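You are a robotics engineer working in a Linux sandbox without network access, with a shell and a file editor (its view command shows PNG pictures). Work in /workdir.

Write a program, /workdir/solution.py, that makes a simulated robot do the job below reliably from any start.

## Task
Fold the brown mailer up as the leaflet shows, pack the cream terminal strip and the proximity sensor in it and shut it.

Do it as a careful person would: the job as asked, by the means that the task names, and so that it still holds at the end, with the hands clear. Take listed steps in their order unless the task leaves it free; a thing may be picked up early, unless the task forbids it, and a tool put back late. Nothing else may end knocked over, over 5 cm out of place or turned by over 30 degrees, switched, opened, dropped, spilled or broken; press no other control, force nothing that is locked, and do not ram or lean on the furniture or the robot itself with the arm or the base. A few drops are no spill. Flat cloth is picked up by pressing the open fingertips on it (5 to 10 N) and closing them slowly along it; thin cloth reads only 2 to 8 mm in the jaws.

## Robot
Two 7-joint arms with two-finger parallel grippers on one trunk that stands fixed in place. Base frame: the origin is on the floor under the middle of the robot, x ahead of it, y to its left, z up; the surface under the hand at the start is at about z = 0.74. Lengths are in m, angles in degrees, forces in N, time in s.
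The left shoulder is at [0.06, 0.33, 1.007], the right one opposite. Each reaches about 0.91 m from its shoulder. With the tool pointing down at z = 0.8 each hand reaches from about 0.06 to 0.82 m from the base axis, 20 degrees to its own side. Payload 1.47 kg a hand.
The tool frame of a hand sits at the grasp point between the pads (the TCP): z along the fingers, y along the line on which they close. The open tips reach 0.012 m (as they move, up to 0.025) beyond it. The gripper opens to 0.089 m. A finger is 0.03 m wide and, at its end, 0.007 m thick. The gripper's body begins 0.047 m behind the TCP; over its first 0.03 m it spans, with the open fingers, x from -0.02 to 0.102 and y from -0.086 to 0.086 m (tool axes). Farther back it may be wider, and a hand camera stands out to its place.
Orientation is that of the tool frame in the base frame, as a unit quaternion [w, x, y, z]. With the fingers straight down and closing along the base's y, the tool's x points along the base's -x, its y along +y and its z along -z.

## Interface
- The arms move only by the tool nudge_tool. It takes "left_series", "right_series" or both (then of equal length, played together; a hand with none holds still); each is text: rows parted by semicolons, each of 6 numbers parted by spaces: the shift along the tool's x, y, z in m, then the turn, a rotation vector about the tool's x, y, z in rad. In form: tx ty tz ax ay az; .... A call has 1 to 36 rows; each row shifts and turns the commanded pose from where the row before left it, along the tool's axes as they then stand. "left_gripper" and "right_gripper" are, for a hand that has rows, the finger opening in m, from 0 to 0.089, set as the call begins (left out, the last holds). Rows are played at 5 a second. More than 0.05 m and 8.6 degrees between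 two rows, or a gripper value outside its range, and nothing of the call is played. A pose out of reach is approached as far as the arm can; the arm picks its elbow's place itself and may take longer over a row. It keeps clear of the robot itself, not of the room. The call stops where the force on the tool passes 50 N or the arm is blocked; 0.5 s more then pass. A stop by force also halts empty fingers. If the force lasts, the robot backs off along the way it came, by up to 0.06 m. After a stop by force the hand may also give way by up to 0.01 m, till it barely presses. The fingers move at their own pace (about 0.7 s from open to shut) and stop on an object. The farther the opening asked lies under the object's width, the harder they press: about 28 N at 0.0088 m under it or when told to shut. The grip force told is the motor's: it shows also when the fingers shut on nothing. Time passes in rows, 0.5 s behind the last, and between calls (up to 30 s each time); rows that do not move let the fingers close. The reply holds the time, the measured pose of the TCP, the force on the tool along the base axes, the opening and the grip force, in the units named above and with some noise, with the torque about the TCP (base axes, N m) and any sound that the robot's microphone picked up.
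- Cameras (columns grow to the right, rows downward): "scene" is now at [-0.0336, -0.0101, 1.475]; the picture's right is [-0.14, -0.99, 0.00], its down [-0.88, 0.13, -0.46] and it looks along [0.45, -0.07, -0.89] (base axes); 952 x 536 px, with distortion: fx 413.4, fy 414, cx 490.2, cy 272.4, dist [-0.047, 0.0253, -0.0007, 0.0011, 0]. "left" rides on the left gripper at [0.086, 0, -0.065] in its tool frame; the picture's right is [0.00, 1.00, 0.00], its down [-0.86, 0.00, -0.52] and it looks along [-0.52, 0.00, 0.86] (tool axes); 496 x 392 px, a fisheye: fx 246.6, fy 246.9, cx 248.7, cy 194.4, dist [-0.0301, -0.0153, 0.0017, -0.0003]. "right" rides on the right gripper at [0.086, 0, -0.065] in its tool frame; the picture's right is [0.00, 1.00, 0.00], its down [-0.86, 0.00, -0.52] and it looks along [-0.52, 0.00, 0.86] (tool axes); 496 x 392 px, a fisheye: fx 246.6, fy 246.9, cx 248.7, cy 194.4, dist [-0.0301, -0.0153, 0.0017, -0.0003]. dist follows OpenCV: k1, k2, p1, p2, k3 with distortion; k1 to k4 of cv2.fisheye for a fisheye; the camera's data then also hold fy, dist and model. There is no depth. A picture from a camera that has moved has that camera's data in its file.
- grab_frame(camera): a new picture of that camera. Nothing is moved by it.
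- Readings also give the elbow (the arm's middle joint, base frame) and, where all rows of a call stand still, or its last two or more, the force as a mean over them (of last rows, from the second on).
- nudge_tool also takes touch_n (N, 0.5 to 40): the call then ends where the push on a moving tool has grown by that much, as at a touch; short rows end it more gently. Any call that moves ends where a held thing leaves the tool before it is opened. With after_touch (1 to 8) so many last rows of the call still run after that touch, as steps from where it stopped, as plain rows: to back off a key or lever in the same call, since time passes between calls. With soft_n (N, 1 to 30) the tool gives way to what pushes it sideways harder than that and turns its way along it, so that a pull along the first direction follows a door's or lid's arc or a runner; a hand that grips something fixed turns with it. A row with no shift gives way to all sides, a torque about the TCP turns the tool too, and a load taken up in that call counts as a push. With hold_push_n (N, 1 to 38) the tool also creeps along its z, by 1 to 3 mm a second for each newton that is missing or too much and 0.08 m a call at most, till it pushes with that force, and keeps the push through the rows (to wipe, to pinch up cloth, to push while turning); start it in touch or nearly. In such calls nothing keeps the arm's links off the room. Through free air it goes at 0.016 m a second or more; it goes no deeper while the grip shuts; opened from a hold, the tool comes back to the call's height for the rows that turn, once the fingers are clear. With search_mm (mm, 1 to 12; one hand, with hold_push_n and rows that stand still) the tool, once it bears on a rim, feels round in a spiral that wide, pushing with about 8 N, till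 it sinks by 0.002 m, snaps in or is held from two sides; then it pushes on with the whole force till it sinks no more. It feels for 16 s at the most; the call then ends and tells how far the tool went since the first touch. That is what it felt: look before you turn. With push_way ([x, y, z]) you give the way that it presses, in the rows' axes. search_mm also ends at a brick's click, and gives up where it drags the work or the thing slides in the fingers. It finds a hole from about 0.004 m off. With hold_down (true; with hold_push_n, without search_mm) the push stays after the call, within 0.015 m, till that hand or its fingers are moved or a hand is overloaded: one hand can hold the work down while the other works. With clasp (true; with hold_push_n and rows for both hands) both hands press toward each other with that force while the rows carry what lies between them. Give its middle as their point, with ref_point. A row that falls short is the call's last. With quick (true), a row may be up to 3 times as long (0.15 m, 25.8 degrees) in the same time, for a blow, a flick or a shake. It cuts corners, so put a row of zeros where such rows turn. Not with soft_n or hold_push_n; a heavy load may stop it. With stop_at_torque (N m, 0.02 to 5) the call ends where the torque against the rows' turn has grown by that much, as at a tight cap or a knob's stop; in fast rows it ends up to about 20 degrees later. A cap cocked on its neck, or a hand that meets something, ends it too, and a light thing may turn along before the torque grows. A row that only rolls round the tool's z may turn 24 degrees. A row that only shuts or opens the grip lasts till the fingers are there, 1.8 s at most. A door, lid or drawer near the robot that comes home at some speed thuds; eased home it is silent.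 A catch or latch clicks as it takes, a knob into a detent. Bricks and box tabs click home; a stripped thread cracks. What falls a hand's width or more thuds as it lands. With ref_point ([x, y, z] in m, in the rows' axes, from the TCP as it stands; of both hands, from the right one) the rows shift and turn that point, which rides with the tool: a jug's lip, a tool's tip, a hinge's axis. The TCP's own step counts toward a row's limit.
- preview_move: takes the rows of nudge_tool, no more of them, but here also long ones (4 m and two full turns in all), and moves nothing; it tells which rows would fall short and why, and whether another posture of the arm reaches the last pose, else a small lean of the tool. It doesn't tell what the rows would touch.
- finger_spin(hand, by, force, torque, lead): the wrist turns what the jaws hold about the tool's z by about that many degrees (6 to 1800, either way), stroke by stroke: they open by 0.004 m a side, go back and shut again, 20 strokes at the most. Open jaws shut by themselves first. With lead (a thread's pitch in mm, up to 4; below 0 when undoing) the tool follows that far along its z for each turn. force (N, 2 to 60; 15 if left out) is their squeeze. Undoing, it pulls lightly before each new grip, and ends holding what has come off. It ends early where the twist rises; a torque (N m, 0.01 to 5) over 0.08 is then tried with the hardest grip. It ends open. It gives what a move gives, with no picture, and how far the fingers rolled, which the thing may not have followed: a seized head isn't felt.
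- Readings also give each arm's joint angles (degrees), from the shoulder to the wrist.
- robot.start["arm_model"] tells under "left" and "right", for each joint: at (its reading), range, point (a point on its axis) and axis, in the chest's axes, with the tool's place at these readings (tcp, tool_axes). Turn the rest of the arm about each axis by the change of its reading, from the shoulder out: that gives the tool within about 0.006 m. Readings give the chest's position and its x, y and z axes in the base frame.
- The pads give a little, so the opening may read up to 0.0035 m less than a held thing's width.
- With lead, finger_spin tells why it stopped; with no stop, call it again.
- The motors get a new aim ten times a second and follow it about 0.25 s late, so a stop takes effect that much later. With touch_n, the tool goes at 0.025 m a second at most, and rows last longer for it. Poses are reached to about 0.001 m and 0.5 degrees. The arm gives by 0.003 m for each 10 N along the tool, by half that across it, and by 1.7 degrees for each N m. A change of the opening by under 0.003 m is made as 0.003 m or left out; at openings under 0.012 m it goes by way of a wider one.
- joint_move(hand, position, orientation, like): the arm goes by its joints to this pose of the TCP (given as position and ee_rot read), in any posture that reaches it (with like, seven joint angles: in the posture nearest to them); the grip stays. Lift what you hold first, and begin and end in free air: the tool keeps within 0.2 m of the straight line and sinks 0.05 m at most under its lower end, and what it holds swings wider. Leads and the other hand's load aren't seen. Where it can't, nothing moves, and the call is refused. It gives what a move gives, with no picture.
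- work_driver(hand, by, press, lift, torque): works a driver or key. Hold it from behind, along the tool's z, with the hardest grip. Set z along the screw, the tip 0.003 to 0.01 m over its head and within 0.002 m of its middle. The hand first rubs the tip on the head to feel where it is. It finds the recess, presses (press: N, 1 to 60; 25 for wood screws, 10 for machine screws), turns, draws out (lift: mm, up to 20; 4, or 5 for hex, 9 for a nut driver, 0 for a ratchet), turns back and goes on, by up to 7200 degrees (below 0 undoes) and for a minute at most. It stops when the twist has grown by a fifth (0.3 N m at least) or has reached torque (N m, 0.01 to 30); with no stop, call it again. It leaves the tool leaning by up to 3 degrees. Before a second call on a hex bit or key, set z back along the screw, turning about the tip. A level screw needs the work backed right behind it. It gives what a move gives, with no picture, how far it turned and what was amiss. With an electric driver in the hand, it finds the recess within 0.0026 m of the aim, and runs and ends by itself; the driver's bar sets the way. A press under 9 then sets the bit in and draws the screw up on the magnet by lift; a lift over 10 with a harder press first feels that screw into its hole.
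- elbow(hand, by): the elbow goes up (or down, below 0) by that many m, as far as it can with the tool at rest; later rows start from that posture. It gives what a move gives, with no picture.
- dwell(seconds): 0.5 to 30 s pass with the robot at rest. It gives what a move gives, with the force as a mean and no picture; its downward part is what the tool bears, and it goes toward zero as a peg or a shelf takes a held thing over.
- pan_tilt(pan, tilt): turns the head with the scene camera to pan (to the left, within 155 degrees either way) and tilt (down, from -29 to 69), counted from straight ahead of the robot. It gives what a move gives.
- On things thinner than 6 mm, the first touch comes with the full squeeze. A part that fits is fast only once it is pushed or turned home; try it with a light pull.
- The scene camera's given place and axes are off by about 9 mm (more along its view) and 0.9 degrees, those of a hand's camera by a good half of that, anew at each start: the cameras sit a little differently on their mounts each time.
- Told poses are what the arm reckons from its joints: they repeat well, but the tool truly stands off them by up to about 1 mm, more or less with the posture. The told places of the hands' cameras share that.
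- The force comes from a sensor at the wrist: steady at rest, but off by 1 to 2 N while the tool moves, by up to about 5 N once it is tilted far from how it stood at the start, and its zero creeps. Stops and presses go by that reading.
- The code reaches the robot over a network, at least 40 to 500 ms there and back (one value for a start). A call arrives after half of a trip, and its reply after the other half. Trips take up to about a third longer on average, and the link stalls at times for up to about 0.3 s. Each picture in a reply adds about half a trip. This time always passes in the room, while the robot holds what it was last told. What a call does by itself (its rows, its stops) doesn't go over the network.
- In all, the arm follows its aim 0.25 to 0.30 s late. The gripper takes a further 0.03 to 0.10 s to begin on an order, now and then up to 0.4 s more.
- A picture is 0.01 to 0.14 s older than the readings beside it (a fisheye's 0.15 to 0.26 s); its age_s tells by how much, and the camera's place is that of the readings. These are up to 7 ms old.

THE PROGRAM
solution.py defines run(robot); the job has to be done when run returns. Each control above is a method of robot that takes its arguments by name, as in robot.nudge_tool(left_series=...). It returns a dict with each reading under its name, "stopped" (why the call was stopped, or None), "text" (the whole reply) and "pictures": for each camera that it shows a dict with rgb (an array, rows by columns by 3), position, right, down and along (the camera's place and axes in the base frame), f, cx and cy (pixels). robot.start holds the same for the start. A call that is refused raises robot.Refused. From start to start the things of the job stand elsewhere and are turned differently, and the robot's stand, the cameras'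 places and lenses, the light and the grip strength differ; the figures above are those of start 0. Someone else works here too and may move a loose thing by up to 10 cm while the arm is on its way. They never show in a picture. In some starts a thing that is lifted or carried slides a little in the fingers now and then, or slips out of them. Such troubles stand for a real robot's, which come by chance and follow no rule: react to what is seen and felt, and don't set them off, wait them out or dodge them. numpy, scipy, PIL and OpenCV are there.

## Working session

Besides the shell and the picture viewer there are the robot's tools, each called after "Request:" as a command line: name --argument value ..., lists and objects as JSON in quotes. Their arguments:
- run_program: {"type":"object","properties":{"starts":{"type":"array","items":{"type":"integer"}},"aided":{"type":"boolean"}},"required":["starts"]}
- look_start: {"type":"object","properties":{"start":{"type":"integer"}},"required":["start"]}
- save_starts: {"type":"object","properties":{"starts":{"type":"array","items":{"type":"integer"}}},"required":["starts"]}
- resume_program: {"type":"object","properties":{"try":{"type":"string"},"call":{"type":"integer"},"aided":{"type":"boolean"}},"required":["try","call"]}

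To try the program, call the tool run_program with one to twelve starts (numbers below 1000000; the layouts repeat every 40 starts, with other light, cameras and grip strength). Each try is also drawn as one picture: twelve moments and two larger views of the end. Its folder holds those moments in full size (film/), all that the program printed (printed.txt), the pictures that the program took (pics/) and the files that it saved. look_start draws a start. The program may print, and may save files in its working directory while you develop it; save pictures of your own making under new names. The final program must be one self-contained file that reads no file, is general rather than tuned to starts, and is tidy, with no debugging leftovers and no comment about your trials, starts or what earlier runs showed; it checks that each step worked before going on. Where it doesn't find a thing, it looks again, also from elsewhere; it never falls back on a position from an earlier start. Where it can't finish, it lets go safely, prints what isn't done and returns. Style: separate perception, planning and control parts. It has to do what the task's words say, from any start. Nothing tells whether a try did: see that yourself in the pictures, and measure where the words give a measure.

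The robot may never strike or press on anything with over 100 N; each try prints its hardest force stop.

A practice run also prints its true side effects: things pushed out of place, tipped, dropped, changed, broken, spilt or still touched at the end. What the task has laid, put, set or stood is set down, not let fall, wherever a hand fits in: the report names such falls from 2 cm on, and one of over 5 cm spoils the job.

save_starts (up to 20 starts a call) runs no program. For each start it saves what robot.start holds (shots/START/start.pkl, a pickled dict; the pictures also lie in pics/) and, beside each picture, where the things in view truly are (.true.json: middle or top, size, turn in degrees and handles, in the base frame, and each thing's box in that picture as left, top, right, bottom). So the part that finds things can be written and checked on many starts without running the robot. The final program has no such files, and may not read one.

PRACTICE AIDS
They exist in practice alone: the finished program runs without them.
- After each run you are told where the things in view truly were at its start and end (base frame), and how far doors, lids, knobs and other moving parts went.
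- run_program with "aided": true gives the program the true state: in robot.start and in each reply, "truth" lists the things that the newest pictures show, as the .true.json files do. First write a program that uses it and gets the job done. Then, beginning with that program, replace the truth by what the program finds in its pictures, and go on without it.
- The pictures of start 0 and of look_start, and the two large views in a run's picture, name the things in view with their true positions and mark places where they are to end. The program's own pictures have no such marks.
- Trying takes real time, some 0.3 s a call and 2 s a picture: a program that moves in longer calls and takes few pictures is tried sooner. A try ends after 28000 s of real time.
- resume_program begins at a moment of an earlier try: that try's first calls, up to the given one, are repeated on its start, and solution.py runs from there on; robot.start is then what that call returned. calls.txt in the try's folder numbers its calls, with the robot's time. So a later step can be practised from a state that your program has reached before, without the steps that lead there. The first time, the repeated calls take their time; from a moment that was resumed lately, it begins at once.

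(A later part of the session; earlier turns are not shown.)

```bash
cd /workdir; cat runs/043_start6/log.txt | cut -c1-190 | tail -110; ls runs | tail -50 | tr '\n' ' '
```

```text
 58   136s raise_front_wall/drag      r nudg p[-20.2  18.4  33. ] o2.7 f[ 0.3 -0.8  1.1] T(421 -2 z4 y6.0 t2) 
 59   139s raise_front_wall/bend      r nudg p[ 3.5 23.1 22.8] o2.7 f[-0.9 -0.1  1.9] T(425 -2 z2 y5.0 t2) F=138 lfe=-2 rfe=-2 
 60   152s raise_front_wall           r dwel p[ 3.6 22.9 21.7] o3.2 f[-0.9  0.1  0.6] T(425 -2 z2 y5.0 t1) lfe=-4 rfe=-4 
 61   156s raise_front_wall/ease      r nudg p[-24.1  18.5  33.2] o2.7 f[-0.1 -0.3  0. ] T(420 -2 z4 y6.0 t2) F=80 lfe=-1 rfe=-1 
 62   157s let_go                     r nudg p[-24.4  19.   32.8] o30.0 f[-0.2 -0.3 -0.2] T(419 -1 z1 y6.0 t0) 
 63   158s let_go/leave               r nudg p[-31.2  18.5  92.1] o30.0 f[-0.1 -0.1 -0.1] T(419 -1 z1 y6.0 t0) 
 64   161s go_home                    r nudg p[  52.4 -295.6  297.6] o30.0 f[-0.5 -0.1  0.2] T(419 -1 z1 y6.0 t0) 
 65   162s go_home                    l nudg p[-40.4 386.4 298.9] o0.0 f[ 0.5 -0.1 -1.2] T(419 -1 z1 y6.0 t0) 
 67    FIND 420.2 -1.2 6.1 moved 2.4 err(1.2 -0.2 0.1) ag 0.97 cpu 0.5 front=81 back=42 T(419 -1 z1 y6.0 t0)
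== done raise_front_wall call 67 T(419 -1 z1 y6.0 t0) F=80 B=40
== raise_back_wall ()
 68   167s set_out                    l join p[ 32.  317.5 298.9] o0.0 f[-0.1  0.4  0. ] T(419 -1 z1 y6.0 t0) 
 69   168s set_out                    l nudg p[ 32.  317.5 298.9] o0.0 f[-0.1  0.3  0. ] T(419 -1 z1 y6.0 t0) 
       PLAN left way 0 cost 0.5 [ 76. -74. -56. 126. -33.  86. 131.]
 70   171s approach                   l nudg p[ -2.1 142.7  70.9] o0.0 f[0.1 0.3 0.2] T(419 -1 z1 y6.0 t0) 
 71    FIND 420.2 -1.6 6.2 moved 0.6 err(1.2 -0.6 0.2) ag 0.97 cpu 0.2  T(419 -1 z1 y6.0 t0)
 72   173s approach/approach          l nudg p[ -1.1 143.2  21.9] o0.0 f[0.2 0.3 0.3] T(419 -1 z1 y6.0 t0) 
 73   175s hold_down/touch            l nudg p[ -1.8 143.1  10.2] o0.0 f[-0.2  0.7  1.1] T(420 -1 z1 y6.0 t0) STOP stopped in row 8 (left hand): the force on the tool changed by as much as w
 74   177s hold_down                  l nudg p[ -1.4 142.7   9.7] o0.0 f[-3.6  5.5 19.7] T(420 -2 z1 y6.0 t0) 
 75    FIND 420.5 -2.1 6.2 moved 0.6 err(0.5 -0.1 0.2) ag 0.97 cpu 0.2  T(420 -2 z1 y6.0 t0)
 76   182s set_out                    r join p[ -52.5 -334.8  296.2] o30.0 f[-0.2 -0.3  0. ] T(420 -2 z1 y6.0 t0) 
 77   184s set_out                    r nudg p[ -51.8 -334.9  296.7] o0.0 f[ 0.1 -0.5  0.2] T(420 -2 z1 y6.0 t0) 
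       PLAN right way 0 cost 0.9 [  3. -22. -16. 124.  13.  84.  71.]
 78   190s raise_back_wall/approach   r nudg p[258.3 -35.3 104.8] o0.0 f[-0.2 -0.3  0. ] T(420 -2 z1 y6.0 t0) 
 79   198s raise_back_wall/raise      r nudg p[ 78.  -34.9 203.4] o0.0 f[ 0.4 -0.7 -0.1] T(420 -2 z1 y6.0 t0) B=83 lid=6 
 80   204s raise_back_wall/raise      r nudg p[ 51.3 -10.1  53.9] o0.0 f[ 0.6 -0.4  0.5] T(420 -2 z1 y6.0 t0) B=106 
 81   207s raise_back_wall/bend       r nudg p[ 24.1 -10.7  42.8] o0.0 f[ 2.  -1.5  2.5] T(417 -3 z0 y5.0 t0) B=134 lid=2 
 82   220s raise_back_wall            r dwel p[ 23.8 -10.7  42.5] o0.0 f[ 1.7 -1.7  2.4] T(417 -3 z0 y5.0 t0) 
 83   228s raise_back_wall/ease       r nudg p[119.9 -35.1 190.9] o0.0 f[-0.1 -0.4 -0.3] T(417 -3 z1 y5.0 t0) B=78 
 84   230s raise_back_wall/ease       r nudg p[149.9 -35.6 182.6] o0.0 f[-0.2 -0.5 -0.2] T(417 -3 z1 y5.0 t0) 
 85   231s let_go/leave               r nudg p[152.2 -34.8 250.1] o0.0 f[-0.  -0.4 -0.1] T(417 -3 z1 y5.0 t0) 
 86   235s go_home                    r nudg p[ -52.8 -332.8  297.3] o0.0 f[-0.2 -0.3  0. ] T(417 -3 z1 y5.0 t0) 
 88    FIND 418.4 -3.4 5.0 moved 4.8 err(1.4 -0.4 -0.0) ag 0.96 cpu 0.5 front=83 back=79 T(417 -3 z1 y5.0 t0)
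 89   237s let_go/leave               l nudg p[ -1.6 145.7  63. ] o0.0 f[ 0.1  0.2 -0.1] T(417 -3 z1 y5.0 t0) 
 90   240s go_home                    l nudg p[ 25.6 322.5 298.1] o0.0 f[0.  0.  0.1] T(417 -3 z1 y5.0 t0) 
== done raise_back_wall call 90 T(417 -3 z1 y5.0 t0) F=80 B=78
== fold_sides ()
 91   243s set_out                    l join p[ 43.1 343.3 297. ] o0.0 f[ 0.1 -0.   0.4] T(417 -3 z1 y5.0 t0) 
 92   244s set_out                    l nudg p[ 43.  343.3 297. ] o36.0 f[-0.  -0.1  0.2] T(417 -3 z1 y5.0 t0) 
       PLAN left way 0 cost 1.6 [-39. -27.  19. 128.  30.  79.  65.]
 93   247s approach                   l nudg p[-70.   26.2 110.2] o36.0 f[0.  0.2 0. ] T(417 -3 z1 y5.0 t0) 
 94    FIND 417.6 -3.2 4.8 moved 1.2 err(0.6 -0.2 -0.2) ag 0.95 cpu 0.2  T(417 -3 z1 y5.0 t0)
 95   250s approach/approach          l nudg p[-59.   26.3  32.3] o36.0 f[-0.4  0.2  0.3] T(417 -3 z1 y5.0 t0) 
 96   251s pinch                      l nudg p[-59.3  26.3  31.1] o2.7 f[-0.3  0.2  0.5] T(419 -3 z1 y5.0 t0) F=82 
 97   252s pinch/set                  l nudg p[-55.4  26.1  31.9] o2.7 f[-0.  -0.2  0.4] T(419 -3 z1 y5.0 t1) F=89 B=76 
 98    FIND 420.4 -3.1 4.8 moved 3.0 err(1.4 -0.1 -0.2) ag 0.96 cpu 0.3 back=76 T(419 -3 z1 y5.0 t1)
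 99   257s set_out                    r join p[ -11.7 -269.4  306.6] o0.0 f[-1.6 -0.5 -0.5] T(419 -3 z1 y5.0 t1) 
100   258s set_out                    r nudg p[ -11.8 -269.6  306.5] o0.0 f[-1.7 -0.7 -0.4] T(419 -3 z1 y5.0 t1) 
       PLAN right way 0 cost 0.6 [-10. -20. -14. 134.  49.  84. 154.]
101   261s fold_ears                  r nudg p[  88.2 -168.8   42. ] o0.0 f[-1.9 -0.6 -0.7] T(419 -3 z1 y5.0 t1) 
102   268s fold_ears/bend back        r nudg p[ 37.4 -72.   32.7] o0.0 f[-2.  -2.3  0.1] T(420 -2 z1 y6.0 t0) B=71 rbe=134 
103   281s fold_ears                  r dwel p[ 37.4 -72.3  32.6] o0.0 f[-2.3 -2.   0.2] T(419 -2 z1 y6.0 t1) 
104   284s fold_ears/ease back        r nudg p[  38.7 -168.    53.4] o0.0 f[-1.9 -0.3 -0.7] T(419 -3 z1 y5.0 t1) B=68 rbe=79 
105   286s fold_ears                  r nudg p[ -83.9 -167.9   48.4] o0.0 f[-1.6 -0.8 -0.4] T(419 -3 z1 y5.0 t1) 
106   294s fold_ears/bend front       r nudg p[-27.5 -74.2  26.9] o0.0 f[-0.8 -1.9 -0.7] T(418 -3 z1 y5.0 t0) rfe=144 
107   306s fold_ears                  r dwel p[-27.4 -74.4  26.8] o0.0 f[-0.7 -1.5 -0.3] T(419 -3 z1 y5.0 t0) 
108   310s fold_ears/ease front       r nudg p[ -31.9 -164.9   48.5] o0.0 f[-0.8 -0.5 -0.4] T(419 -3 z1 y5.0 t1) rfe=86 
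109   312s go_home                    r nudg p[ -44.2 -268.2  306.3] o0.0 f[-1.5 -0.8 -0.7] T(419 -3 z1 y5.0 t1) 
110   314s set_out                    r join p[ -74.4 -335.1  298.4] o0.0 f[-0.3 -0.4 -0.5] T(419 -3 z1 y5.0 t1) 
111   316s set_out                    r nudg p[ -73.2 -337.   303.4] o70.0 f[ 0.1 -0.5 -0.5] T(419 -3 z1 y5.0 t1) 
       PLAN right way 0 cost 0.4 [  8. -17. -20. 118.  10.  96.  77.]
112   319s approach                   r nudg p[119.3 -42.7 260.6] o70.0 f[ 0.2 -0.9 -0.3] T(419 -3 z1 y5.0 t1) 
113    FIND 420.1 -3.1 4.8 moved 0.4 err(1.1 -0.1 -0.2) ag 0.86 cpu 0.2  T(419 -3 z1 y5.0 t1)
114   321s approach/approach          r nudg p[102.9 -42.3 196.1] o70.0 f[-0.  -0.5 -0.4] T(419 -3 z1 y5.0 t1) 
115   323s pinch                      r nudg p[101.5 -40.7 189.7] o3.2 f[ 0.  -0.9 -0.3] T(419 -3 z1 y5.0 t0) B=76 
116   326s pinch/set                  r nudg p[ 51.9 -40.6 195.2] o2.7 f[ 0.2 -1.2  1.5] T(419 -3 z1 y5.0 t0) B=91 
117   327s let_go                     l nudg p[-58.3  26.3  32. ] o36.0 f[-0.1  0.1  0.1] T(418 -3 z0 y5.0 t0) F=82 
118   329s let_go/leave               l nudg p[-65.   26.6 111. ] o36.0 f[0.3 0.2 0.1] T(418 -3 z1 y5.0 t0) 
119   332s go_home                    l nudg p[ 29.  344.4 296.8] o36.0 f[ 0.1 -0.1  0.1] T(417 -3 z1 y5.0 t0) 
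120    FIND 418.0 -2.5 4.8 moved 2.2 err(1.0 0.5 -0.2) ag 1.00 cpu 0.3 front=81 T(417 -3 z1 y5.0 t0)
121   336s set_out                    l join p[ 55.1 277.3 306. ] o36.0 f[-0.4  0.3  0.5] T(415 -3 z1 y5.0 t0) B=89 
122   337s set_out                    l nudg p[ 55.  277.5 306.1] o0.0 f[-0.3  0.4  0.5] T(414 -3 z1 y5.0 t0) 
       PLAN left way 0 cost 0.9 [-38. -23.  11. 136.  59.  84. 155.]
123   340s fold_ears                  l nudg p[ 83.8 166.6  49.9] o0.0 f[-0.2  0.1  0.4] T(413 -3 z1 y5.0 t0) 
124   348s fold_ears/bend back        l nudg p[29.7 79.  26.1] o0.0 f[ 0.2 13.7 -2.3] T(371 -27 z6 y6.0 t3) B=73 lbe=26 lo=2 lw=2 tuck=15 
125   360s fold_ears                  l dwel p[29.7 79.  26.1] o0.0 f[ 0.5 13.4 -2.2] T(370 -27 z6 y6.0 t3) 
126   364s fold_ears/ease back        l nudg p[ 32.1 167.   49.2] o0.0 f[-0.1  0.2  0.2] T(379 -12 z3 y5.0 t2) B=77 lbe=13 tuck=12 
127   366s fold_ears                  l nudg p[-86.2 168.4  44.9] o0.0 f[-0.1  0.4  0.2] T(379 -12 z3 y5.0 t2) 
128   373s fold_ears/bend front       l nudg p[-32.3  73.3  32.4] o0.0 f[0.1 0.8 0.2] T(379 -12 z3 y5.0 t2) F=79 
129   386s fold_ears                  l dwel p[-32.3  73.3  32.4] o0.0 f[-0.3  0.8  0.3] T(380 -12 z3 y5.0 t2) 
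130   389s fold_ears/ease front       l nudg p[-36.2 164.6  52.9] o0.0 f[-0.4  0.3  0.1] T(380 -12 z3 y5.0 t2) 
131   392s go_home                    l nudg p[ 26.9 272.5 307.3] o0.0 f[-0.1  0.4  0.2] T(380 -12 z3 y5.0 t2) 
132   398s set_out                    l join p[ 49.9 274.6 306.4] o0.0 f[-0.5  0.5  0.5] T(381 -12 z3 y5.0 t1) 
133   400s set_out                    l nudg p[ 49.8 274.8 306.5] o0.0 f[-0.1  0.7  0.6] T(381 -12 z3 y5.0 t1) 
       PLAN left way 0 cost 2.6 [  69.  -85.  -65.  139.  -29.   60. -144.]
134   402s roll_in                    r nudg p[ 54.1 -85.3 202.5] o2.7 f[-0.4 -0.5  0.3] T(396 -12 z21 y5.0 t11) B=82 ro=9 rt=2 tuck=7 
135   405s roll_in/approach           l nudg p[ -4.8 255.8  47.6] o0.0 f[-0.2  0.3  0.4] T(396 -13 z21 y5.0 t11) lo=1 
136   407s roll_in/under              l nudg p[ -5.3 192.2  51.8] o0.0 f[-0.2  0.7 -0.3] T(395 -13 z22 y5.0 t11) lo=2 lt=4 li=4 
137   410s roll_in                    r nudg p[ 55.3 -40.6 196. ] o2.7 f[-0.2 -2.7  3.5] T(392 -9 z10 y5.0 t7) B=87 lt=42 li=12 
138   413s roll_in/raise              l nudg p[ -4.9 139.8  97.5] o0.0 f[0.  0.2 0.5] T(391 -8 z2 y5.0 t1) B=80 lt=28 li=-0 
139   414s roll_in                    l nudg p[ -4.8 161.7  74.1] o60.0 f[0.  0.  0.1] T(391 -8 z2 y5.0 t1) 
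140   419s roll_in/over               l nudg p[-4.3 70.1 57.2] o60.0 f[0.1 0.2 0.2] T(390 -8 z2 y5.0 t1) tuck=8 
141   429s roll_in                    l dwel p[-4.2 70.2 57.4] o60.0 f[0.3 0.1 0.3] T(390 -8 z2 y5.0 t1) 
142   431s roll_in                    l nudg p[-4.  69.7 42.7] o60.0 f[ 0.8 -0.2  0.5] T(390 -8 z2 y5.0 t1) 
143   432s roll_in                    l nudg p[-3.9 71.  38.7] o55.3 f[0.  0.3 0.3] T(390 -8 z2 y5.0 t1) 
144   434s roll_in                    l nudg p[-4.5 72.  34.5] o49.3 f[ 0.4 -0.   0.3] T(390 -8 z2 y5.0 t1) 
145   435s roll_in                    l nudg p[-4.1 75.  29.6] o42.0 f[ 0.3 -0.   0.4] T(390 -8 z2 y5.0 t1) 
146   436s roll_in                    l nudg p[-3.7 78.3 25.5] o35.2 f[0.  0.1 0.3] T(390 -8 z2 y5.0 t1) 
147   438s roll_in                    l nudg p[-3.7 81.4 22.4] o29.3 f[0.4 0.1 0.4] T(390 -8 z2 y5.0 t1) 
148   439s roll_in                    l nudg p[-4.2 84.3 23.2] o23.2 f[ 0.4 -0.1  0.4] T(390 -8 z2 y5.0 t1) 
149   440s roll_in                    l nudg p[-4.2 87.  24.1] o17.3 f[ 0.4 -0.   0.3] T(390 -8 z2 y5.0 t1) 
150   441s roll_in                    l nudg p[-4.2 90.6 25.8] o4.0 f[0.3 0.1 0.4] T(390 -8 z2 y5.0 t1) 
151   442s roll_in                    l nudg p[-4.2 90.1 25.4] o18.0 f[ 0.6 -0.1  0.5] T(390 -8 z2 y5.0 t1) 
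152   444s roll_in                    l nudg p[-4.3 90.1 25.8] o4.5 f[ 0.4 -0.   0.6] T(390 -8 z2 y5.0 t1) 
153   445s roll_in                    l nudg p[-4.2 90.1 25.5] o21.5 f[ 0.4 -0.3  0.2] T(390 -8 z2 y5.0 t1) 
154   447s roll_in                    l nudg p[-4.8 90.3 86.8] o21.5 f[ 0.2 -0.   0.7] T(390 -8 z2 y5.0 t1) 
155   448s roll_in/clear              l nudg p[-14.2  89.9  82.3] o0.0 f[ 0.4 -0.1  0.6] T(390 -8 z2 y5.0 t1) 
156   451s roll_in/press              l nudg p[-14.1  90.   60.5] o0.0 f[0.  0.2 0.4] T(390 -8 z2 y5.0 t1) 
157   452s let_go/leave               l nudg p[-15.5  90.  112.6] o0.0 f[ 0.1 -0.3  0.4] T(390 -8 z2 y5.0 t1) 
158   455s go_home                    l nudg p[ 49.4 391.9 296.4] o0.0 f[ 0.3 -0.4  0.1] T(390 -7 z2 y5.0 t1) ro=0 
003_start5 004_start6 005_start6 006_start6 007_start6 008_start6 009_start6 010_start6 011_start6 012_start6 013_start6 014_start6 015_start6 016_start6 017_start6 018_start6 019_start6 020_start6 021_start6 022_start6 023_start6 024_start6 025_start6 026_start6 027_start6 028_start6 029_start6 030_start6 031_start6 032_start6 033_start6 034_start6 035_start6 036_start6 037_start6 038_start6 039_start6 040_start6 041_start6 042_start0 042_start16 042_start20 042_start30 043_start6 
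```

```bash
cd /workdir; cat dev/t1.py; echo ------; cat dev/geo.py; ls shots | tr '\n' ' '; ls shots/0 shots/0/pics; cat shots/0/pics/*scene*.true.json | head -c 2500
```

```text
import pickle,json,glob,time
exec(''.join(open('/workdir/src/'+f).read() for f in ('a_geometry.py','b_mailer.py','c_perception.py')))
np.set_printoptions(suppress=True,precision=2,linewidth=200)
def truth(n):
    T={}
    for f in glob.glob(f'/workdir/shots/{n}/pics/*.true.json'):
        d=json.load(open(f))
        for t in (d if isinstance(d,list) else d.get('things',d)): T[t['name']]=t
    return T
def overlay(S,view,m,zoom=2):
    im=cv2.resize((255*(view.rgb[...,::-1]/255)**.7).astype(np.uint8),None,fx=zoom,fy=zoom,interpolation=cv2.INTER_CUBIC)
    nums,hits,nor=S.match_outline(view,m,3)
    for rim in m.rims((1.5,)):
        cv2.polylines(im,[np.round(16*(zoom*(view.project(rim,S.mounts[view.camera])+.5)-.5)).astype(np.int32)],True,(0,255,255),1,cv2.LINE_AA,4)
    for h in hits: cv2.circle(im,tuple(np.round(zoom*(h+.5)-.5).astype(int).tolist()),1,(0,0,255),-1)
    return im
------
import numpy as np, cv2
exec(open('/workdir/dev/lib0.py').read().split('class Kin')[0])
def _side(s):
    n = 'l' if s > 0 else 'r'
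    m = lambda P: [(x, s * y) for x, y in P]
    return {
     n + 'fe': ('F', (0, s * 90), (s, 0), m([(-59.5, 90), (-59.5, 140), (-99, 140), (-113, 117), (-116, 90)])),
     n + 'be': ('B', (0, s * 90), (s, 0), m([(59.5, 90), (59.5, 140), (99, 140), (113, 117), (116, 90)])),
     n + 'o': ('base', (0, s * 93.3), (s, 0), m([(-56, 93.3), (56, 93.3), (56, 156.3), (-56, 156.3)])),
     n + 't': (n + 'o', (0, s * 156.3), (s, 0), m([(-54, 156.3), (54, 156.3), (54, 163.2), (-54, 163.2)])),
     n + 'i': (n + 't', (0, s * 163.2), (s, 0), m([(-52, 163.2), (52, 163.2), (49, 223), (-49, 223)])),
     n + 'w': ('lid', (0, s * 82), (s, 0), m([(123, 82), (220, 82), (202, 134), (158, 134)]))}
PAN = {'base': (None, None, None, [(-56.5, -93.3), (56.5, -93.3), (56.5, 93.3), (-56.5, 93.3)]),
       'F': ('base', (-56.5, 0), (0, 1), [(-56.5, -90), (-117.3, -90), (-117.3, 90), (-56.5, 90)]),
       'B': ('base', (56.5, 0), (0, -1), [(56.5, -90), (119.3, -90), (119.3, 90), (56.5, 90)]),
       'lid': ('B', (119.3, 0), (0, -1), [(119.3, -82), (229, -82), (229, 82), (119.3, 82)]),
       'tuck': ('lid', (229, 0), (0, -1), [(229, -78), (275, -78), (286, -66), (286, 66), (275, 78), (229, 78)]),
       **_side(1), **_side(-1)}
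def poses(A, base=None):
    T = {'base': base or (np.eye(3), np.zeros(3))}
    for k, (par, pv, ax, _) in PAN.items():
        if par:
            R, t = T[par]; Q = turn((*ax, 0), A.get(k, 0)); c = np.array([*pv, 1.5])
            T[k] = R @ Q, t + R @ (c - Q @ c)
    return T
def _box(x, y, z, st=3.):
    g = [np.linspace(a, b, int(abs(b - a) / st) + 2) for a, b in (x, y, z)]
    G = np.stack(np.meshgrid(*g, indexing='ij'), -1); m = np.ones(G.shape[:3], bool); m[1:-1, 1:-1, 1:-1] = False
    return G[m]
def _prism(poly, ax, w, st=3.):
    out = []
    for a, b in zip(poly, poly[1:] + poly[:1]):
        a, b = np.array(a, float), np.array(b, float)
        for u in np.linspace(0, 1, int(np.linalg.norm(b - a) / st) + 2):
            p = a + u * (b - a)
            for v in np.linspace(-w, w, int(2 * w / st) + 2): out.append((p[0], v, p[1]) if ax == 'y' else (v, p[0], p[1]))
    return np.array(out)
def _cyl(r, z0, z1):
    return np.array([(r * np.cos(a), r * np.sin(a), z) for a in np.linspace(0, 6.28, 48) for z in np.arange(z0, z1, 5.)])
def tipl(o): return 24.5 + (np.sqrt(55**2 - (o / 2 - 9)**2) - np.sqrt(55**2 - 81))
_G = {}
def gripper(o):
    if o in _G: return _G[o]
    L = tipl(o); h = o / 2; u = o / 89.
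    f = _prism([(h, L), (h + 4, L), (h + 7, L - 4), (h + 7, L - 10), (h + 12.5, L - 10), (h + 12.5, L - 40), (h, L - 40)], 'x', 15, 2.)
    el = (50 + 36 * np.sin(u * 1.5), -36 - 28 * u ** 1.5)
    k = _prism([(h + 2, L - 40), (h + 13, L - 40), (h + 24, L - 54 + 4 * u), el, (el[0], el[1] - 11), (45, -47 - 30 * u), (8 + 25 * u, -47)], 'x', 14)
    mir = np.array([1, -1, 1])
    _G[o] = {'f+': f, 'f-': f * mir, 'link': np.vstack([k, k * mir]),
        'body': np.vstack([_box((-25, 25), (-50, 50), (-47, -80), 4), _box((-33, 33), (-50, 50), (-80, -150), 5)]),
        'block': _box((-57, -32), (-19, 19), (-118, -77)),
        'cam': np.vstack([_prism([(70, -73), (88, -63), (95, -63), (109, -85), (89, -96)], 'y', 20), _prism([(35, -123), (80, -94), (74, -85), (35, -110)], 'y', 15)]),
        'wrist': np.vstack([_cyl(40, -192, -150), _cyl(46, -290, -192)])}
    return _G[o]
def pdist(P, poly):
    poly = np.array(poly, float); q = P[:, :2]; d = np.full(len(P), 1e9); ins = np.ones(len(P), bool)
    e = np.roll(poly, -1, 0) - poly; sg = np.sign((poly[:, 0] * e[:, 1] - poly[:, 1] * e[:, 0]).sum())
    for a, v in zip(poly, e):
        w = q - a; t = np.clip(w @ v / (v @ v), 0, 1); d = np.minimum(d, np.linalg.norm(w - t[:, None] * v, axis=1))
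        ins &= sg * (v[0] * w[:, 1] - v[1] * w[:, 0]) >= 0
    dz = abs(P[:, 2] - 1.5) - 1.5
    return np.where(ins, dz, np.hypot(d, np.maximum(dz, 0)))
def world(tcp, R, o): return {k: v @ R.T + tcp for k, v in gripper(o).items()}
def clear(tcp, R, o, A, n=4, base=None, other=None):
    T = poses(A, base); out = []
    for k, P in world(tcp, R, o).items():
        out.append((P[:, 2].min(), k, 'table', P[P[:, 2].argmin()]))
        for name, (Q, t) in T.items():
            d = pdist((P - t) @ Q, PAN[name][3]); i = d.argmin(); out.append((d[i], k, name, P[i]))
        if other is not None:
            from scipy.spatial import cKDTree
            d = cKDTree(np.vstack(list(world(*other).values()))).query(P)[0]; out.append((d.min(), k, 'other', P[d.argmin()]))
    out.sort(key=lambda v: v[0]); return out[:n]
def say(tag, c): print(tag, ' | '.join('%s-%s %.0f @%s' % (k, n, d, np.round(p).astype(int)) if i == 0 else '%s-%s %.0f' % (k, n, d) for i, (d, k, n, p) in enumerate(c)))
def OUT(s): return rz(-90 * s) @ DOWN
def cs(a): return np.cos(np.radians(a)), np.sin(np.radians(a))
def tcp(p, R, off=(0, 0, 24.5)): return np.array(p, float) - R @ np.array(off, float)
def draw(name, scenes):
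    rows = []
    for A, hands in scenes:
        ims = []
        for ex, ey in (((0, -1, 0), (-1, 0, 0)), ((0, -1, 0), (0, 0, -1)), ((1, 0, 0), (0, 0, -1))):
            im = np.full((400, 480, 3), 255, np.uint8); B = np.array([ex, ey]).T; c = np.array([240, 200 if ey[2] == 0 else 380])
            for h in hands:
                for k, P in world(*h).items():
                    q = (P @ B + c).astype(int); q = q[(q[:, 0] >= 0) & (q[:, 0] < 480) & (q[:, 1] >= 0) & (q[:, 1] < 400)]; im[q[:, 1], q[:, 0]] = (90, 90, 90) if k[0] != 'f' else (200, 0, 0)
            for k, (Q, t) in poses(A).items():
                P = np.c_[PAN[k][3], np.full(len(PAN[k][3]), 1.5)] @ Q.T + t
                cv2.polylines(im, [(P @ B + c).astype(np.int32)], True, (0, 100, 200), 1, cv2.LINE_AA)
            ims.append(im)
        rows.append(np.hstack(ims))
    cv2.imwrite(name, np.vstack(rows))
0 1 10 11 12 13 14 15 16 17 18 19 2 20 21 22 23 24 25 26 27 28 29 3 30 31 32 33 34 35 36 37 38 39 4 5 6 7 8 9 shots/0:
pics
start.pkl

shots/0/pics:
000_left.json
000_left.png
000_left.true.json
000_right.json
000_right.png
000_right.true.json
000_scene.json
000_scene.png
000_scene.true.json
{"time_s": 0.0, "things": [{"name": "brown mailer", "centre": [0.33, 0.032, 0.741], "size": [0.186, 0.113, 0.003], "yaw": -77.0, "tilt": 0, "foot_top_z": [0.74, 0.743], "box": [385, 242, 494, 323]}, {"name": "cream terminal strip", "centre": [0.364, 0.309, 0.748], "size": [0.088, 0.03, 0.016], "yaw": 150.0, "tilt": 0, "foot_top_z": [0.74, 0.756], "box": [272, 260, 314, 306]}, {"name": "brown mailer inside", "top": [0.334, 0.032, 0.743], "size": [0.142, 0.086], "yaw": -77.0}, {"name": "proximity sensor", "centre": [0.378, -0.31, 0.752], "size": [0.071, 0.028, 0.024], "yaw": -98.0, "tilt": 0, "foot_top_z": [0.74, 0.764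], "box": [584, 229, 620, 241]}, {"name": "brown mailer right lid wing", "centre": [0.523, -0.033, 0.741], "handles": [[0.539, -0.053, 0.741]], "moves": "turns", "axis": [-0.98, -0.22, 0.0], "pivot": [0.516, -0.011, 0.741], "now": 0.0, "shut_open": [90.0, 0.0], "box": [442, 183, 473, 219]}, {"name": "brown mailer right back ear", "centre": [0.439, -0.062, 0.741], "handles": [[0.44, -0.082, 0.741]], "moves": "turns", "axis": [-0.98, -0.22, 0.0], "pivot": [0.436, -0.037, 0.741], "now": 0.0, "shut_open": [90.0, 0.0], "box": [462, 217, 494, 242]}, {"name": "brown mailer right inner wall", "centre": [0.372, -0.158, 0.741], "handles": [[0.377, -0.181, 0.741]], "moves": "turns", "axis": [-0.98, -0.22, 0.0], "pivot": [0.365, -0.128, 0.741], "now": 0.0, "shut_open": [90.0, 0.0], "box": [505, 225, 554, 277]}, {"name": "brown mailer right wall top", "centre": [0.364, -0.124, 0.741], "moves": "turns", "axis": [-0.98, -0.22, 0.0], "pivot": [0.364, -0.121, 0.741], "now": 0.0, "shut_open": [90.0, 0.0], "box": [503, 234, 526, 277]}, {"name": "brown mailer right outer wall", "centre": [0.357, -0.09, 0.741], "moves": "turns", "axis": [-0.98, -0.22, 0.0], "pivot": [0.35, -0.06, 0.741], "now": -0.0, "shut_open": [90.0, 0.0], "box": [473, 233, 525, 290]}, {"name": "brown mailer left back ear", "centre": [0.389, 0.163, 0.741], "handles": [[0.381, 0.181, 0.741]], "moves": "turns", "axis": [0.98, 0.22, 0.0], "pivot": [0.397, 0.139, 0.741], "now": 0.0, "shut_open": [90.0, 0.0], "box": [355, 246, 386, 278]}, {"name": "brown mailer left lid wing", "centre": [0.477, 0.172, 0.741], "handles": [[0.484, 0.197, 0.741]], "moves": "turns", "axis": [0.98, 0.22, 0.0], "pivot": [0.48, 0.149, 0.741], "now": 0.0, "shut_open": [90.0, 0.0], "box": [347, 205, 381, 245]}, {"name": "brown mailer lid", "centre": [0.5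, 0.069, 0.741], "moves": "turns", "axis": [0.22, -0.98, 0.0], "pivot": [
```

```bash
cd /workdir; wc dev/*.py dev/*.sh | cut -c1-60; ls v | tr '\n' ' '; cut -c1-220 dev/s4.py | head -80
```

```text
   28    83  1804 dev/cam.py
   24   218  1301 dev/e.py
   92  1004  5927 dev/geo.py
  106   766  5930 dev/hook.py
   12    32   441 dev/k1.py
  130   970  6776 dev/lib0.py
   51   394  7535 dev/lib1.py
   38   411  2369 dev/lib2.py
   28   253  1414 dev/s1.py
   25   361  1743 dev/s2.py
   41   317  1644 dev/s3.py
   56   601  3228 dev/s4.py
   41   473  2335 dev/s5.py
   23   139  1191 dev/survey.py
   16    43   895 dev/t1.py
   38   112  2184 dev/t2.py
   22    54  1289 dev/t3.py
   14    52   548 dev/b.sh
    2    10    84 dev/mk.sh
  787  6293 48638 total
a.png b.png c.png d.png leafs.png m0.png m1.png m2.png m3.png m4.png s.png top.png 
def SIDE(s, lean, yaw=0, pitch=0): return rz(s * yaw) @ rx(-s * lean) @ ry(-pitch) @ DOWN
CORN = np.array([(x, y, z) for x in (-15, 15) for y, z in ((-4, 0), (4, 0), (-7, -4), (7, -4))], float)
def ear_pose(M, s, e, a, R, wall, r=30, z=26):
    c, sn = cs(a); W = ry(e * (90 - wall))
    n = W @ [e * c, s * sn, 0]; d = W @ [-e * sn, s * c, 0]
    t = 1.5 - (CORN @ R.T @ n).min()
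    return at(M, np.array([e * 56.5, 0, 1.5]) + W @ [0, s * 90, z] + r * d + t * n, R, TIP)
def fold_ear(g, M, s, e, wall, top=148):
    A = HAND[s]; R = SIDE(s, 55, 15 if e > 0 else 0)
    pt = lambda a: ear_pose(M, s, e, a, R, wall)
    p, Q = pt(-20); out = M.R @ [0, s * .05, .02]
    g.go(A, [(p + out, Q), (p, Q)], grip=0, step=.02); note(g, M, 'behind', A)
    g.play({A: [pt(a) for a in lin(-20, top, 6)]}); note(g, M, 'ear', A)
    g.wait(12); note(g, M, 'w', A)
    g.play({A: [pt(a) for a in lin(top, 70, 8)]}); note(g, M, 'rest', A)
    g.shift(A, M.R @ [0, s * .06, .02])


def rolled(M, s, pose, a, y=140):
    c = M.P(0, -s * y, 3); T = M.R @ rx(s * a) @ M.R.T
    return c + T @ (pose[0] - c), T @ pose[1]
def pinch_tuck(g, M, s, b):
    A = HAND[s]
    def pin(be, r, y=40):
        c, sn = cs(be); return at(M, (56.5 + r * c, s * y, 1.5 + r * sn), ry(90 - be) @ rx(-s * 20) @ OUT(s), TIP)
    g.go(A, [at(M, (-40, s * 40, 270), rx(-s * 20) @ OUT(s), TIP), pin(b, 265)], grip=0.07)
    g.go(A, [pin(b, 200)], step=.015)
    g.grip(A, 0); note(g, M, 'pinch', A)
    g.play({A: [pin(a, 200) for a in lin(b, 91, 2)]})
    g.shift(A, [0, 0, -.002]); note(g, M, 'press', A)
def raise_side(g, M, s, piv=140, roll=9):
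    A, B = HAND[s], HAND[-s]
    fing = lambda y, z, lean: at(M, (-5, s * y, z), SIDE(s, lean, 0, 10), TIP)
    g.go(A, [fing(250, 70, 55), fing(250, 30, 55)], grip=0); base = g.cmd[B]
    g.play({B: [rolled(M, s, base, a, piv) for a in lin(0, roll, 1.5)]}); note(g, M, 'rolled', B)
    g.go(A, [fing(196, 32, 55), fing(194, 45, 55)], step=.01)
    g.play({B: [rolled(M, s, base, a, piv) for a in lin(roll, 0, 1.5)]}); note(g, M, 'back', B)
    g.go(A, [fing(172, 77, 55), fing(140, 98, 50)], step=.008); note(g, M, 'arc', A)
def roll_in(g, M, s):
    A = HAND[s]
    def jaw(y, z, lean, o): return at(M, (-5, s * y, z), SIDE(s, lean, 0, 10), [0, -s * o / 2, tiplen(o)])
    o = .06
    g.go(A, [jaw(142, 98, 50, o)], grip=o, step=.006)
    g.go(A, [jaw(97, 110, 42, o), jaw(68, 104, 34, o), jaw(50, 88, 27, o), jaw(42, 68, 20, o)], step=.006); note(g, M, 'flat', A)
    g.wait(10); note(g, M, 'w', A)
    for o, y, z, lean in ((.06, 41, 52, 18), (.05, 48, 40, 12), (.035, 61, 28, 6), (.022, 74, 20, 0), (.004, 88, 21, 0)):
        g.go(A, [jaw(y, z, lean, o)], grip=o, step=.004); note(g, M, 'roll %.0f' % (1000 * g.last[A + '_opening']), A)
    for i in range(2):
        g.grip(A, .018); g.grip(A, .004); g.wait(1); note(g, M, 'sq %.1f' % (1000 * g.last[A + '_opening']), A)
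        if g.last[A + '_opening'] < .0105: break
    g.grip(A, .022); note(g, M, 'open', A)
    P = lambda z: at(M, (0, s * 89.8, z), SIDE(s, 0, 0, 10), TIP)
    g.go(A, [P(85)]); g.grip(A, 0); note(g, M, 'above', A)
    g.go(A, [P(60)], step=.002, touch_n=20); note(g, M, 'top', A)
    g.go(A, [P(100)]); sync(g, A); note(g, M, 'away', A)
```

```bash
cd /workdir; cut -c1-240 dev/s5.py | head -120; echo; cut -c1-240 dev/s3.py | head -80
```

```text
def WING(s, lean=78): return rx(-s * lean) @ OUT(-s)
FC = np.array([(x, y, z) for x in (-15, 15) for y, z in ((0, 0), (4, 0), (7, -4))], float)
def wing_pose(M, s, a, o, r=40, z=123):
    c, sn = cs(a); R = WING(s)
    d = np.array([-sn, s * c, 0]); n = np.array([c, s * sn, 0])
    t = 1.5 - ((FC * [1, s, 1]) @ R.T @ n).min()
    return at(M, np.array([56.5, s * 82, z]) + r * d + t * n, R, [0, s * o / 2, tiplen(o)])
def fold_wing(g, M, s):
    A = HAND[s]; o = .056
    p, R = wing_pose(M, s, -20, o)
    g.grip(A, o)
    g.jump(A, (p + M.R @ [0, s * .07, .05], R)); print(g.last[A + '_joint angles'])
    g.go(A, [(p + M.R @ [0, s * .04, .0], R), (p, R)]); note(g, M, 'behind', A, keys=KL)
    a0 = -20
    for a1 in (20, 60, 100, 135):
        g.play({A: [wing_pose(M, s, a, o) for a in lin(a0, a1, 5)]}); note(g, M, 'wing %d' % a1, A, keys=KL); a0 = a1
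    for o, x in ((.036, 50), (.02, 52), (.003, 55)):
        g.go(A, [at(M, (x, s * 48, 123), R0(M, s), [0, 0, tiplen(o)])], grip=o, step=.005); note(g, M, 'sq %.1f' % (1000 * g.last[A + '_opening']), A, keys=KL)
def R0(M, s): return WING(s)
KL = ('B', 'lid', 'tuck', 'lw', 'rw')
HINGE = np.array([56.5, 0, 64.3])
def about_lid(M, pose, a):
    c = M.P(*HINGE); T = M.R @ ry(-a) @ M.R.T
    return c + T @ (pose[0] - c), T @ pose[1]
def tuck_pose(M, s, l, t, o, pitch, r=43, y=15):
    R = ry(-pitch) @ OUT(s); c, sn = cs(l); T = HINGE + 109.7 * np.array([-sn, 0, c]) + [0, s * y, 0]
    c, sn = cs(l + t); d = np.array([-sn, 0, c]); n = np.array([c, 0, sn])
    k = 1.5 - ((FC * [1, -s, 1]) @ R.T @ n).min()
    return at(M, T + r * d + k * n, R, [0, -s * o / 2, tiplen(o)])
def leave_wing(g, M, s, l=0):
    A = HAND[s]
    P = lambda x, y, o: about_lid(M, at(M, (x, s * y, 123 + (y - 48) * .2), WING(s), [0, 0, tiplen(o)]), l)
    g.go(A, [P(50, 50, .024)], grip=.024)
    g.go(A, [P(50, 110, .024), P(55, 160, .024)], step=.01); note(g, M, 'left wing', A, keys=KL)
def tuck_pinch(M, s, t, r=46, y=50, lean=86, flip=-1):
    T = HINGE + [0, s * y, 109.7]; c, sn = cs(t)
    return at(M, T + r * np.array([-sn, 0, c]), ry(-t) @ rx(-s * lean) @ OUT(-s * flip), TIP)
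def lid_press(M, s, l, r=95, y=35, lean=25):
    c, sn = cs(l)
    return at(M, HINGE + [0, s * y, 0] + r * np.array([-sn, 0, c]) + 1.5 * np.array([c, 0, sn]) + [0, 0, 3], SIDE(s, lean, 0, l - 90 + 0), TIP)


def pinch_front(g, M, s, y=25, lean=20, be=90):
    A = HAND[s]
    def pin(be, r):
        c, sn = cs(be); return at(M, (-56.5 - r * c, s * y, 1.5 + r * sn), ry(be - 90) @ rx(-s * lean) @ OUT(s), TIP)
    f = M.ang.get('F', 83)
    g.go(A, [pin(f, 110)], grip=0.03)
    g.go(A, [pin(f, 30)], step=0.015)
    g.grip(A, 0); note(g, M, 'pinch', A)
    g.go(A, [pin(be, 29.5)], rot=3); note(g, M, 'hold', A)
    return pin

def fold_ear(g, M, s, e, top=140):
    # e=-1 front, +1 back
    A = HAND[s]
    def pt(a, r=38):
        c, sn = cs(a)
        fore = e * (10 - 25 * np.clip(a, 0, 140) / 140)
        R = ry(fore) @ rx(-s * 30) @ OUT(s)
        n = np.array([e * c, s * sn, 0])
        t = 1.5 + abs(n @ R[:, 0]) * 15 + abs(n @ R[:, 1]) * 7
        p = np.array([e * (56.5 - r * sn), s * (90 + r * c), 17]) + t * n
        return at(M, p, R, TIP)
    p, R = pt(-25)
    out = M.R @ [0, s * .05, .04]
    g.go(A, [(p + out + [0, 0, .03], R), (p + out, R)], grip=0)
    g.go(A, [(p, R)], step=.015, touch_n=6); note(g, M, 'behind', A)
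    a0 = -25
    for a1 in (45, 90, top):
        g.play({A: [pt(a) for a in lin(a0, a1, 6)]}, touch_n=12); note(g, M, 'ear %d' % a1, A); a0 = a1
    g.wait(12); note(g, M, 'w', A)
    g.play({A: [pt(a) for a in lin(top, 55, 8)]}); note(g, M, 'rest', A)
    g.shift(A, out + [0, 0, .03])

def carry(g, M, s, o, yaw):
    A = HAND[s]; p, R = g.cmd[A]
    N = Frame.__new__(Frame); N.o = np.r_[o, 0.74]; N.R = rz(yaw)
    T = N.R @ M.R.T; up = np.array([0, 0, .003])
    q = N.o + T @ (p - M.o)
    g.go(A, [(p + up, R), (q + up, T @ R), (q, T @ R)], step=0.01, rot=3); note(g, N, 'carried', A)
    return N
```

View /workdir/start0/pics/000_scene.png

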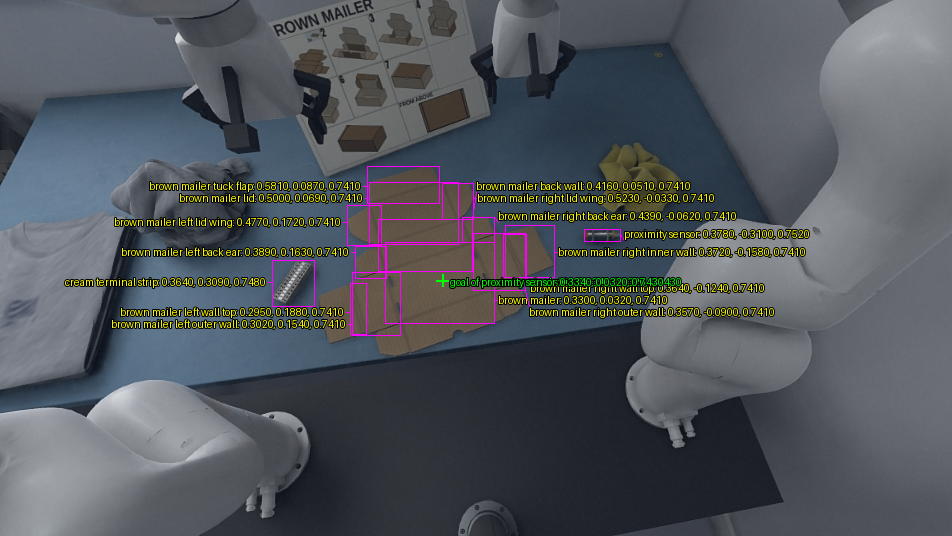

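View /workdir/v/leafs.png

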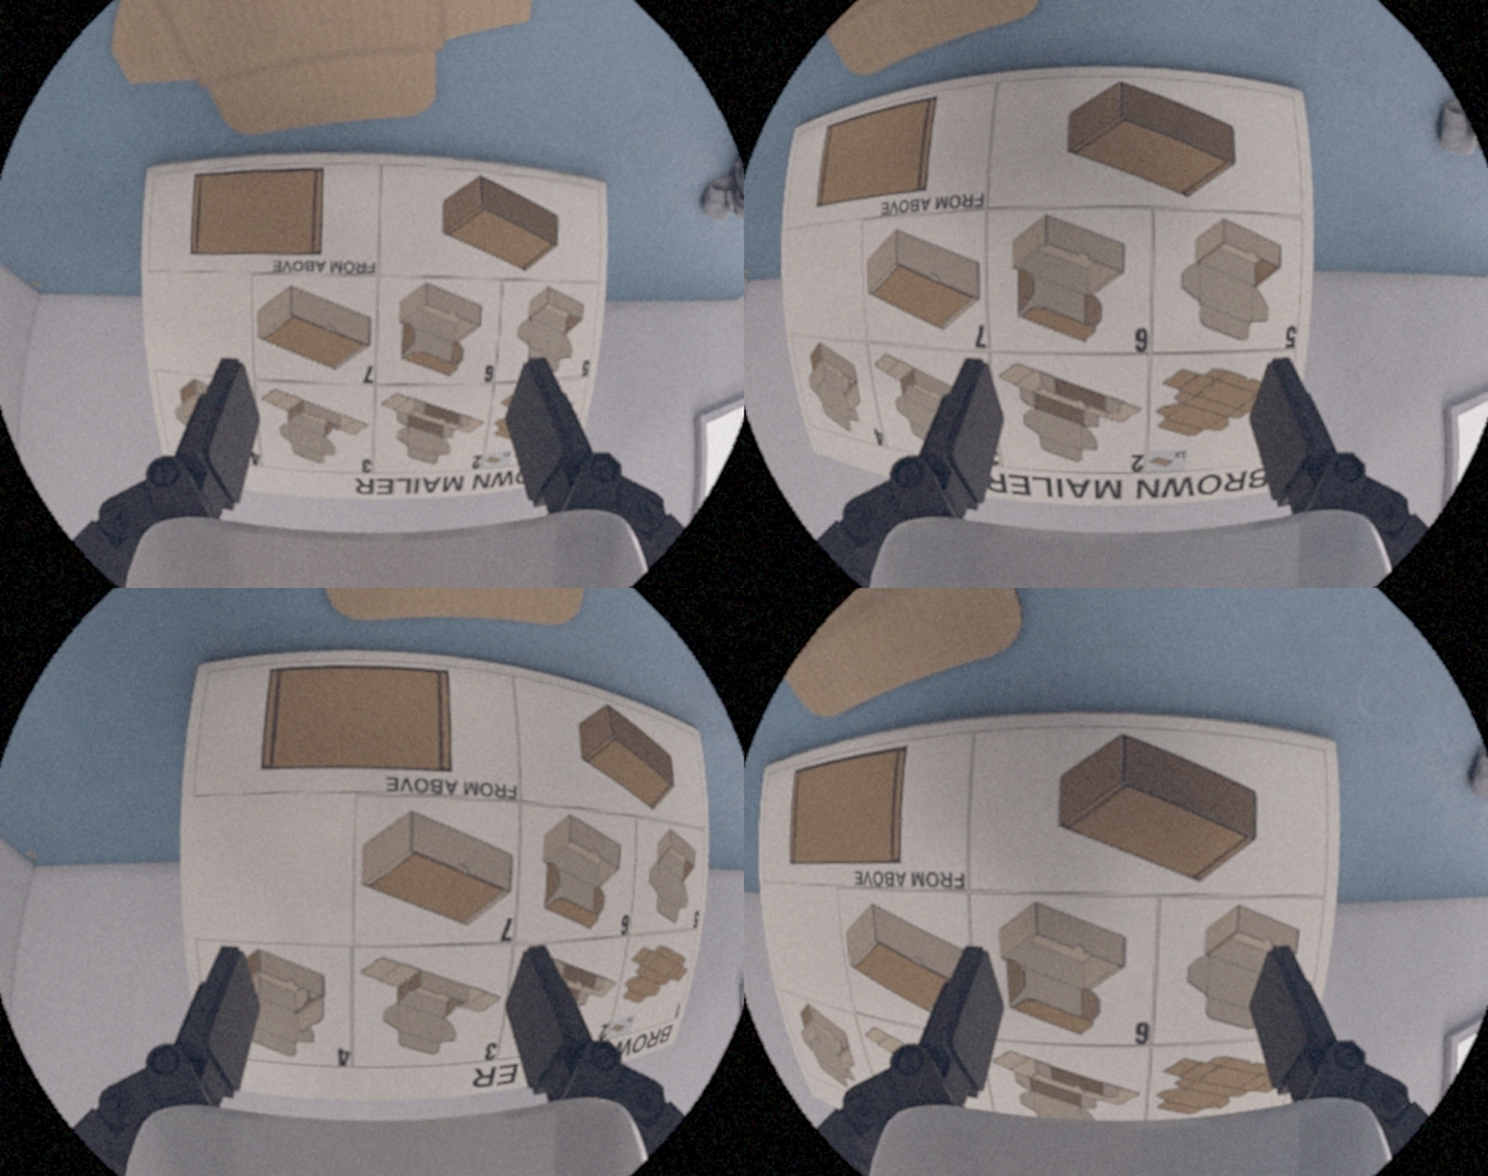

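```bash
cd /workdir; for r in 030 031 032 033 034 035 036 037 038 039 040 041; do echo "== $r"; wc -l runs/${r}_start6/printed.txt | cut -c1-20; done; cut -c1-170 runs/041_start6/printed.txt | tail -30; cat dev/e.py | cut -c1-200
```

```text
== 030
12 runs/030_start6/p
== 031
15 runs/031_start6/p
== 032
27 runs/032_start6/p
== 033
19 runs/033_start6/p
== 034
19 runs/034_start6/p
== 035
31 runs/035_start6/p
== 036
23 runs/036_start6/p
== 037
19 runs/037_start6/p
== 038
32 runs/038_start6/p
== 039
24 runs/039_start6/p
== 040
27 runs/040_start6/p
== 041
14 runs/041_start6/p
locate [490.   89.6] 23.4 5 F=89.5 B=91.2 lo=89.6 ro=89.9 lt=84.0 rt=80.5 ri=98.7 lid=60.3 lw=103.2 rw=103.1 tuck=112.3
lid      p[-24.1  25.3  79.3] f[0.4 1.  2.2] c[0.5 0.9 1. ] y23 t0 B=91.2 lid=62.1 lw=103.2 rw=103.1 tuck=113.3
R off    p[-23.9  24.2  79.5] f[-0.1 -0.2  2.8] c[2.3 0.1 1. ] y23 t0 B=91.2 lid=62.2 lw=103.2 rw=103.1 tuck=111.8
R on     p[-26.4 -49.7 110.7] f[ 0.1 -0.5 -0.1] c[2.3 0.1 1. ] y23 t0 B=91.2 lid=63.2 lw=103.2 rw=103.1 tuck=111.1
L open   p[-25.9 -49.7 110.8] f[ 0.5 -0.3 -0.1] c[-0.8  0.4  1. ] y23 t0 B=91.2 lid=62.4 lw=103.2 rw=103.1 tuck=104.9
L off    p[-25.9 -49.7 110.8] f[ 0.5 -0.1  0.2] c[-2.1 -0.2  1. ] y22 t0 B=91.2 lid=62.0 lw=103.2 rw=103.1 tuck=104.9
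press 72 p[-32.5 -49.8  95.8] f[ 0.1 -0.6  0.8] c[-3.5 -0.7  1. ] y22 t0 B=91.2 lid=71.2 lw=103.2 rw=103.1 tuck=102.8
press 78 p[-35.2 -49.6  86.9] f[ 0.1 -0.3 -0.1] c[-4.8 -1.2  1. ] y22 t0 B=91.2 lid=76.9 lw=103.2 rw=103.1 tuck=100.0
press 84 p[-37.4 -49.6  77.1] f[ 0.4 -0.4  0.5] c[-6.1 -1.8  1. ] y22 t0 B=91.2 lid=83.3 lw=103.2 rw=103.1 tuck=95.7
press 88 p[-38.1 -49.4  70.7] f[ 0.5 -0.6  0.9] c[-7.  -1.4  1. ] y22 t0 B=91.2 lid=87.5 lw=103.2 rw=103.1 tuck=92.1
press 92 p[-38.2 -49.5  65.1] f[-0.   0.2  1.4] c[-7.4 -2.3  1. ] y22 t0 B=91.2 lid=91.2 lw=103.2 rw=103.1 tuck=88.4
w        p[-38.1 -49.7  65.1] f[-0.3  0.1  1.3] c[-7.4 -2.3  1. ] y22 t0 B=91.1 lid=91.3 lw=103.1 rw=103.1 tuck=88.3
up       p[-36.  -50.1  83.9] f[-0.2 -0.4 -0.4] c[-7.4 -2.3  1. ] y22 t0 B=91.1 lid=91.3 lw=103.1 rw=103.1 tuck=88.3
off      p[-48.4 -77.  144.2] f[-0.1 -0.6 -0.5] c[-7.4 -2.3  1. ] y22 t0 B=91.1 lid=91.3 lw=103.1 rw=103.1 tuck=88.3

def run(robot):
    g = Rig(robot); g.quiet = True
    M = locate(g); s = 1; A, B = 'left', 'right'
    M.R = rz(23.1); M.o = np.array([.4899, .089, .74])
    sync(g, 'left'); sync(g, 'right')
    o = .05
    g.play({A: [tuck_pose(M, s, a, 114, o, a - 25 - a * .1, y=25, r=43 - (a - 64)) for a in lin(64, 69, 1)]}); note(g, M, 'lid', A, keys=KL)
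    unhold(g, B, .04); note(g, M, 'R off', A, keys=KL)
    H = rx(30) @ rz(180) @ DOWN
    def P(l, r=95, up=0):
        c, sn = cs(l)
        return at(M, HINGE + [0, -50, 0] + r * np.array([-sn, 0, c]) + (3 + up) * np.array([c, 0, sn]), ry(90 - l) @ H, TIP)
    g.go(B, [at(M, (-30, -110, 135), H, TIP), P(64, up=15)])
    g.go(B, [P(72)], step=.002, touch_n=2); note(g, M, 'R on', B, keys=KL)
    p, R = g.cmd[A]
    g.go(A, [(p + M.R @ [-.008, 0, .004], R)], grip=.062); note(g, M, 'L open', B, keys=KL)
    g.shift(A, M.R @ [-.04, .02, .07]); g.shift(A, [0, .1, .03]); note(g, M, 'L off', B, keys=KL)
    for l in (72, 78, 84, 88, 92):
        g.go(B, [P(l)], step=.002, touch_n=15); note(g, M, 'press %d' % l, B, keys=KL)
    g.wait(12); note(g, M, 'w', B, keys=KL)
    g.go(B, [P(80)], step=.002); note(g, M, 'up', B, keys=KL)
    g.shift(B, [0, -.03, .06]); g.wait(5); note(g, M, 'off', B, keys=KL)
    g.snap('scene', 'a'); g.snap('right', 'b')
```

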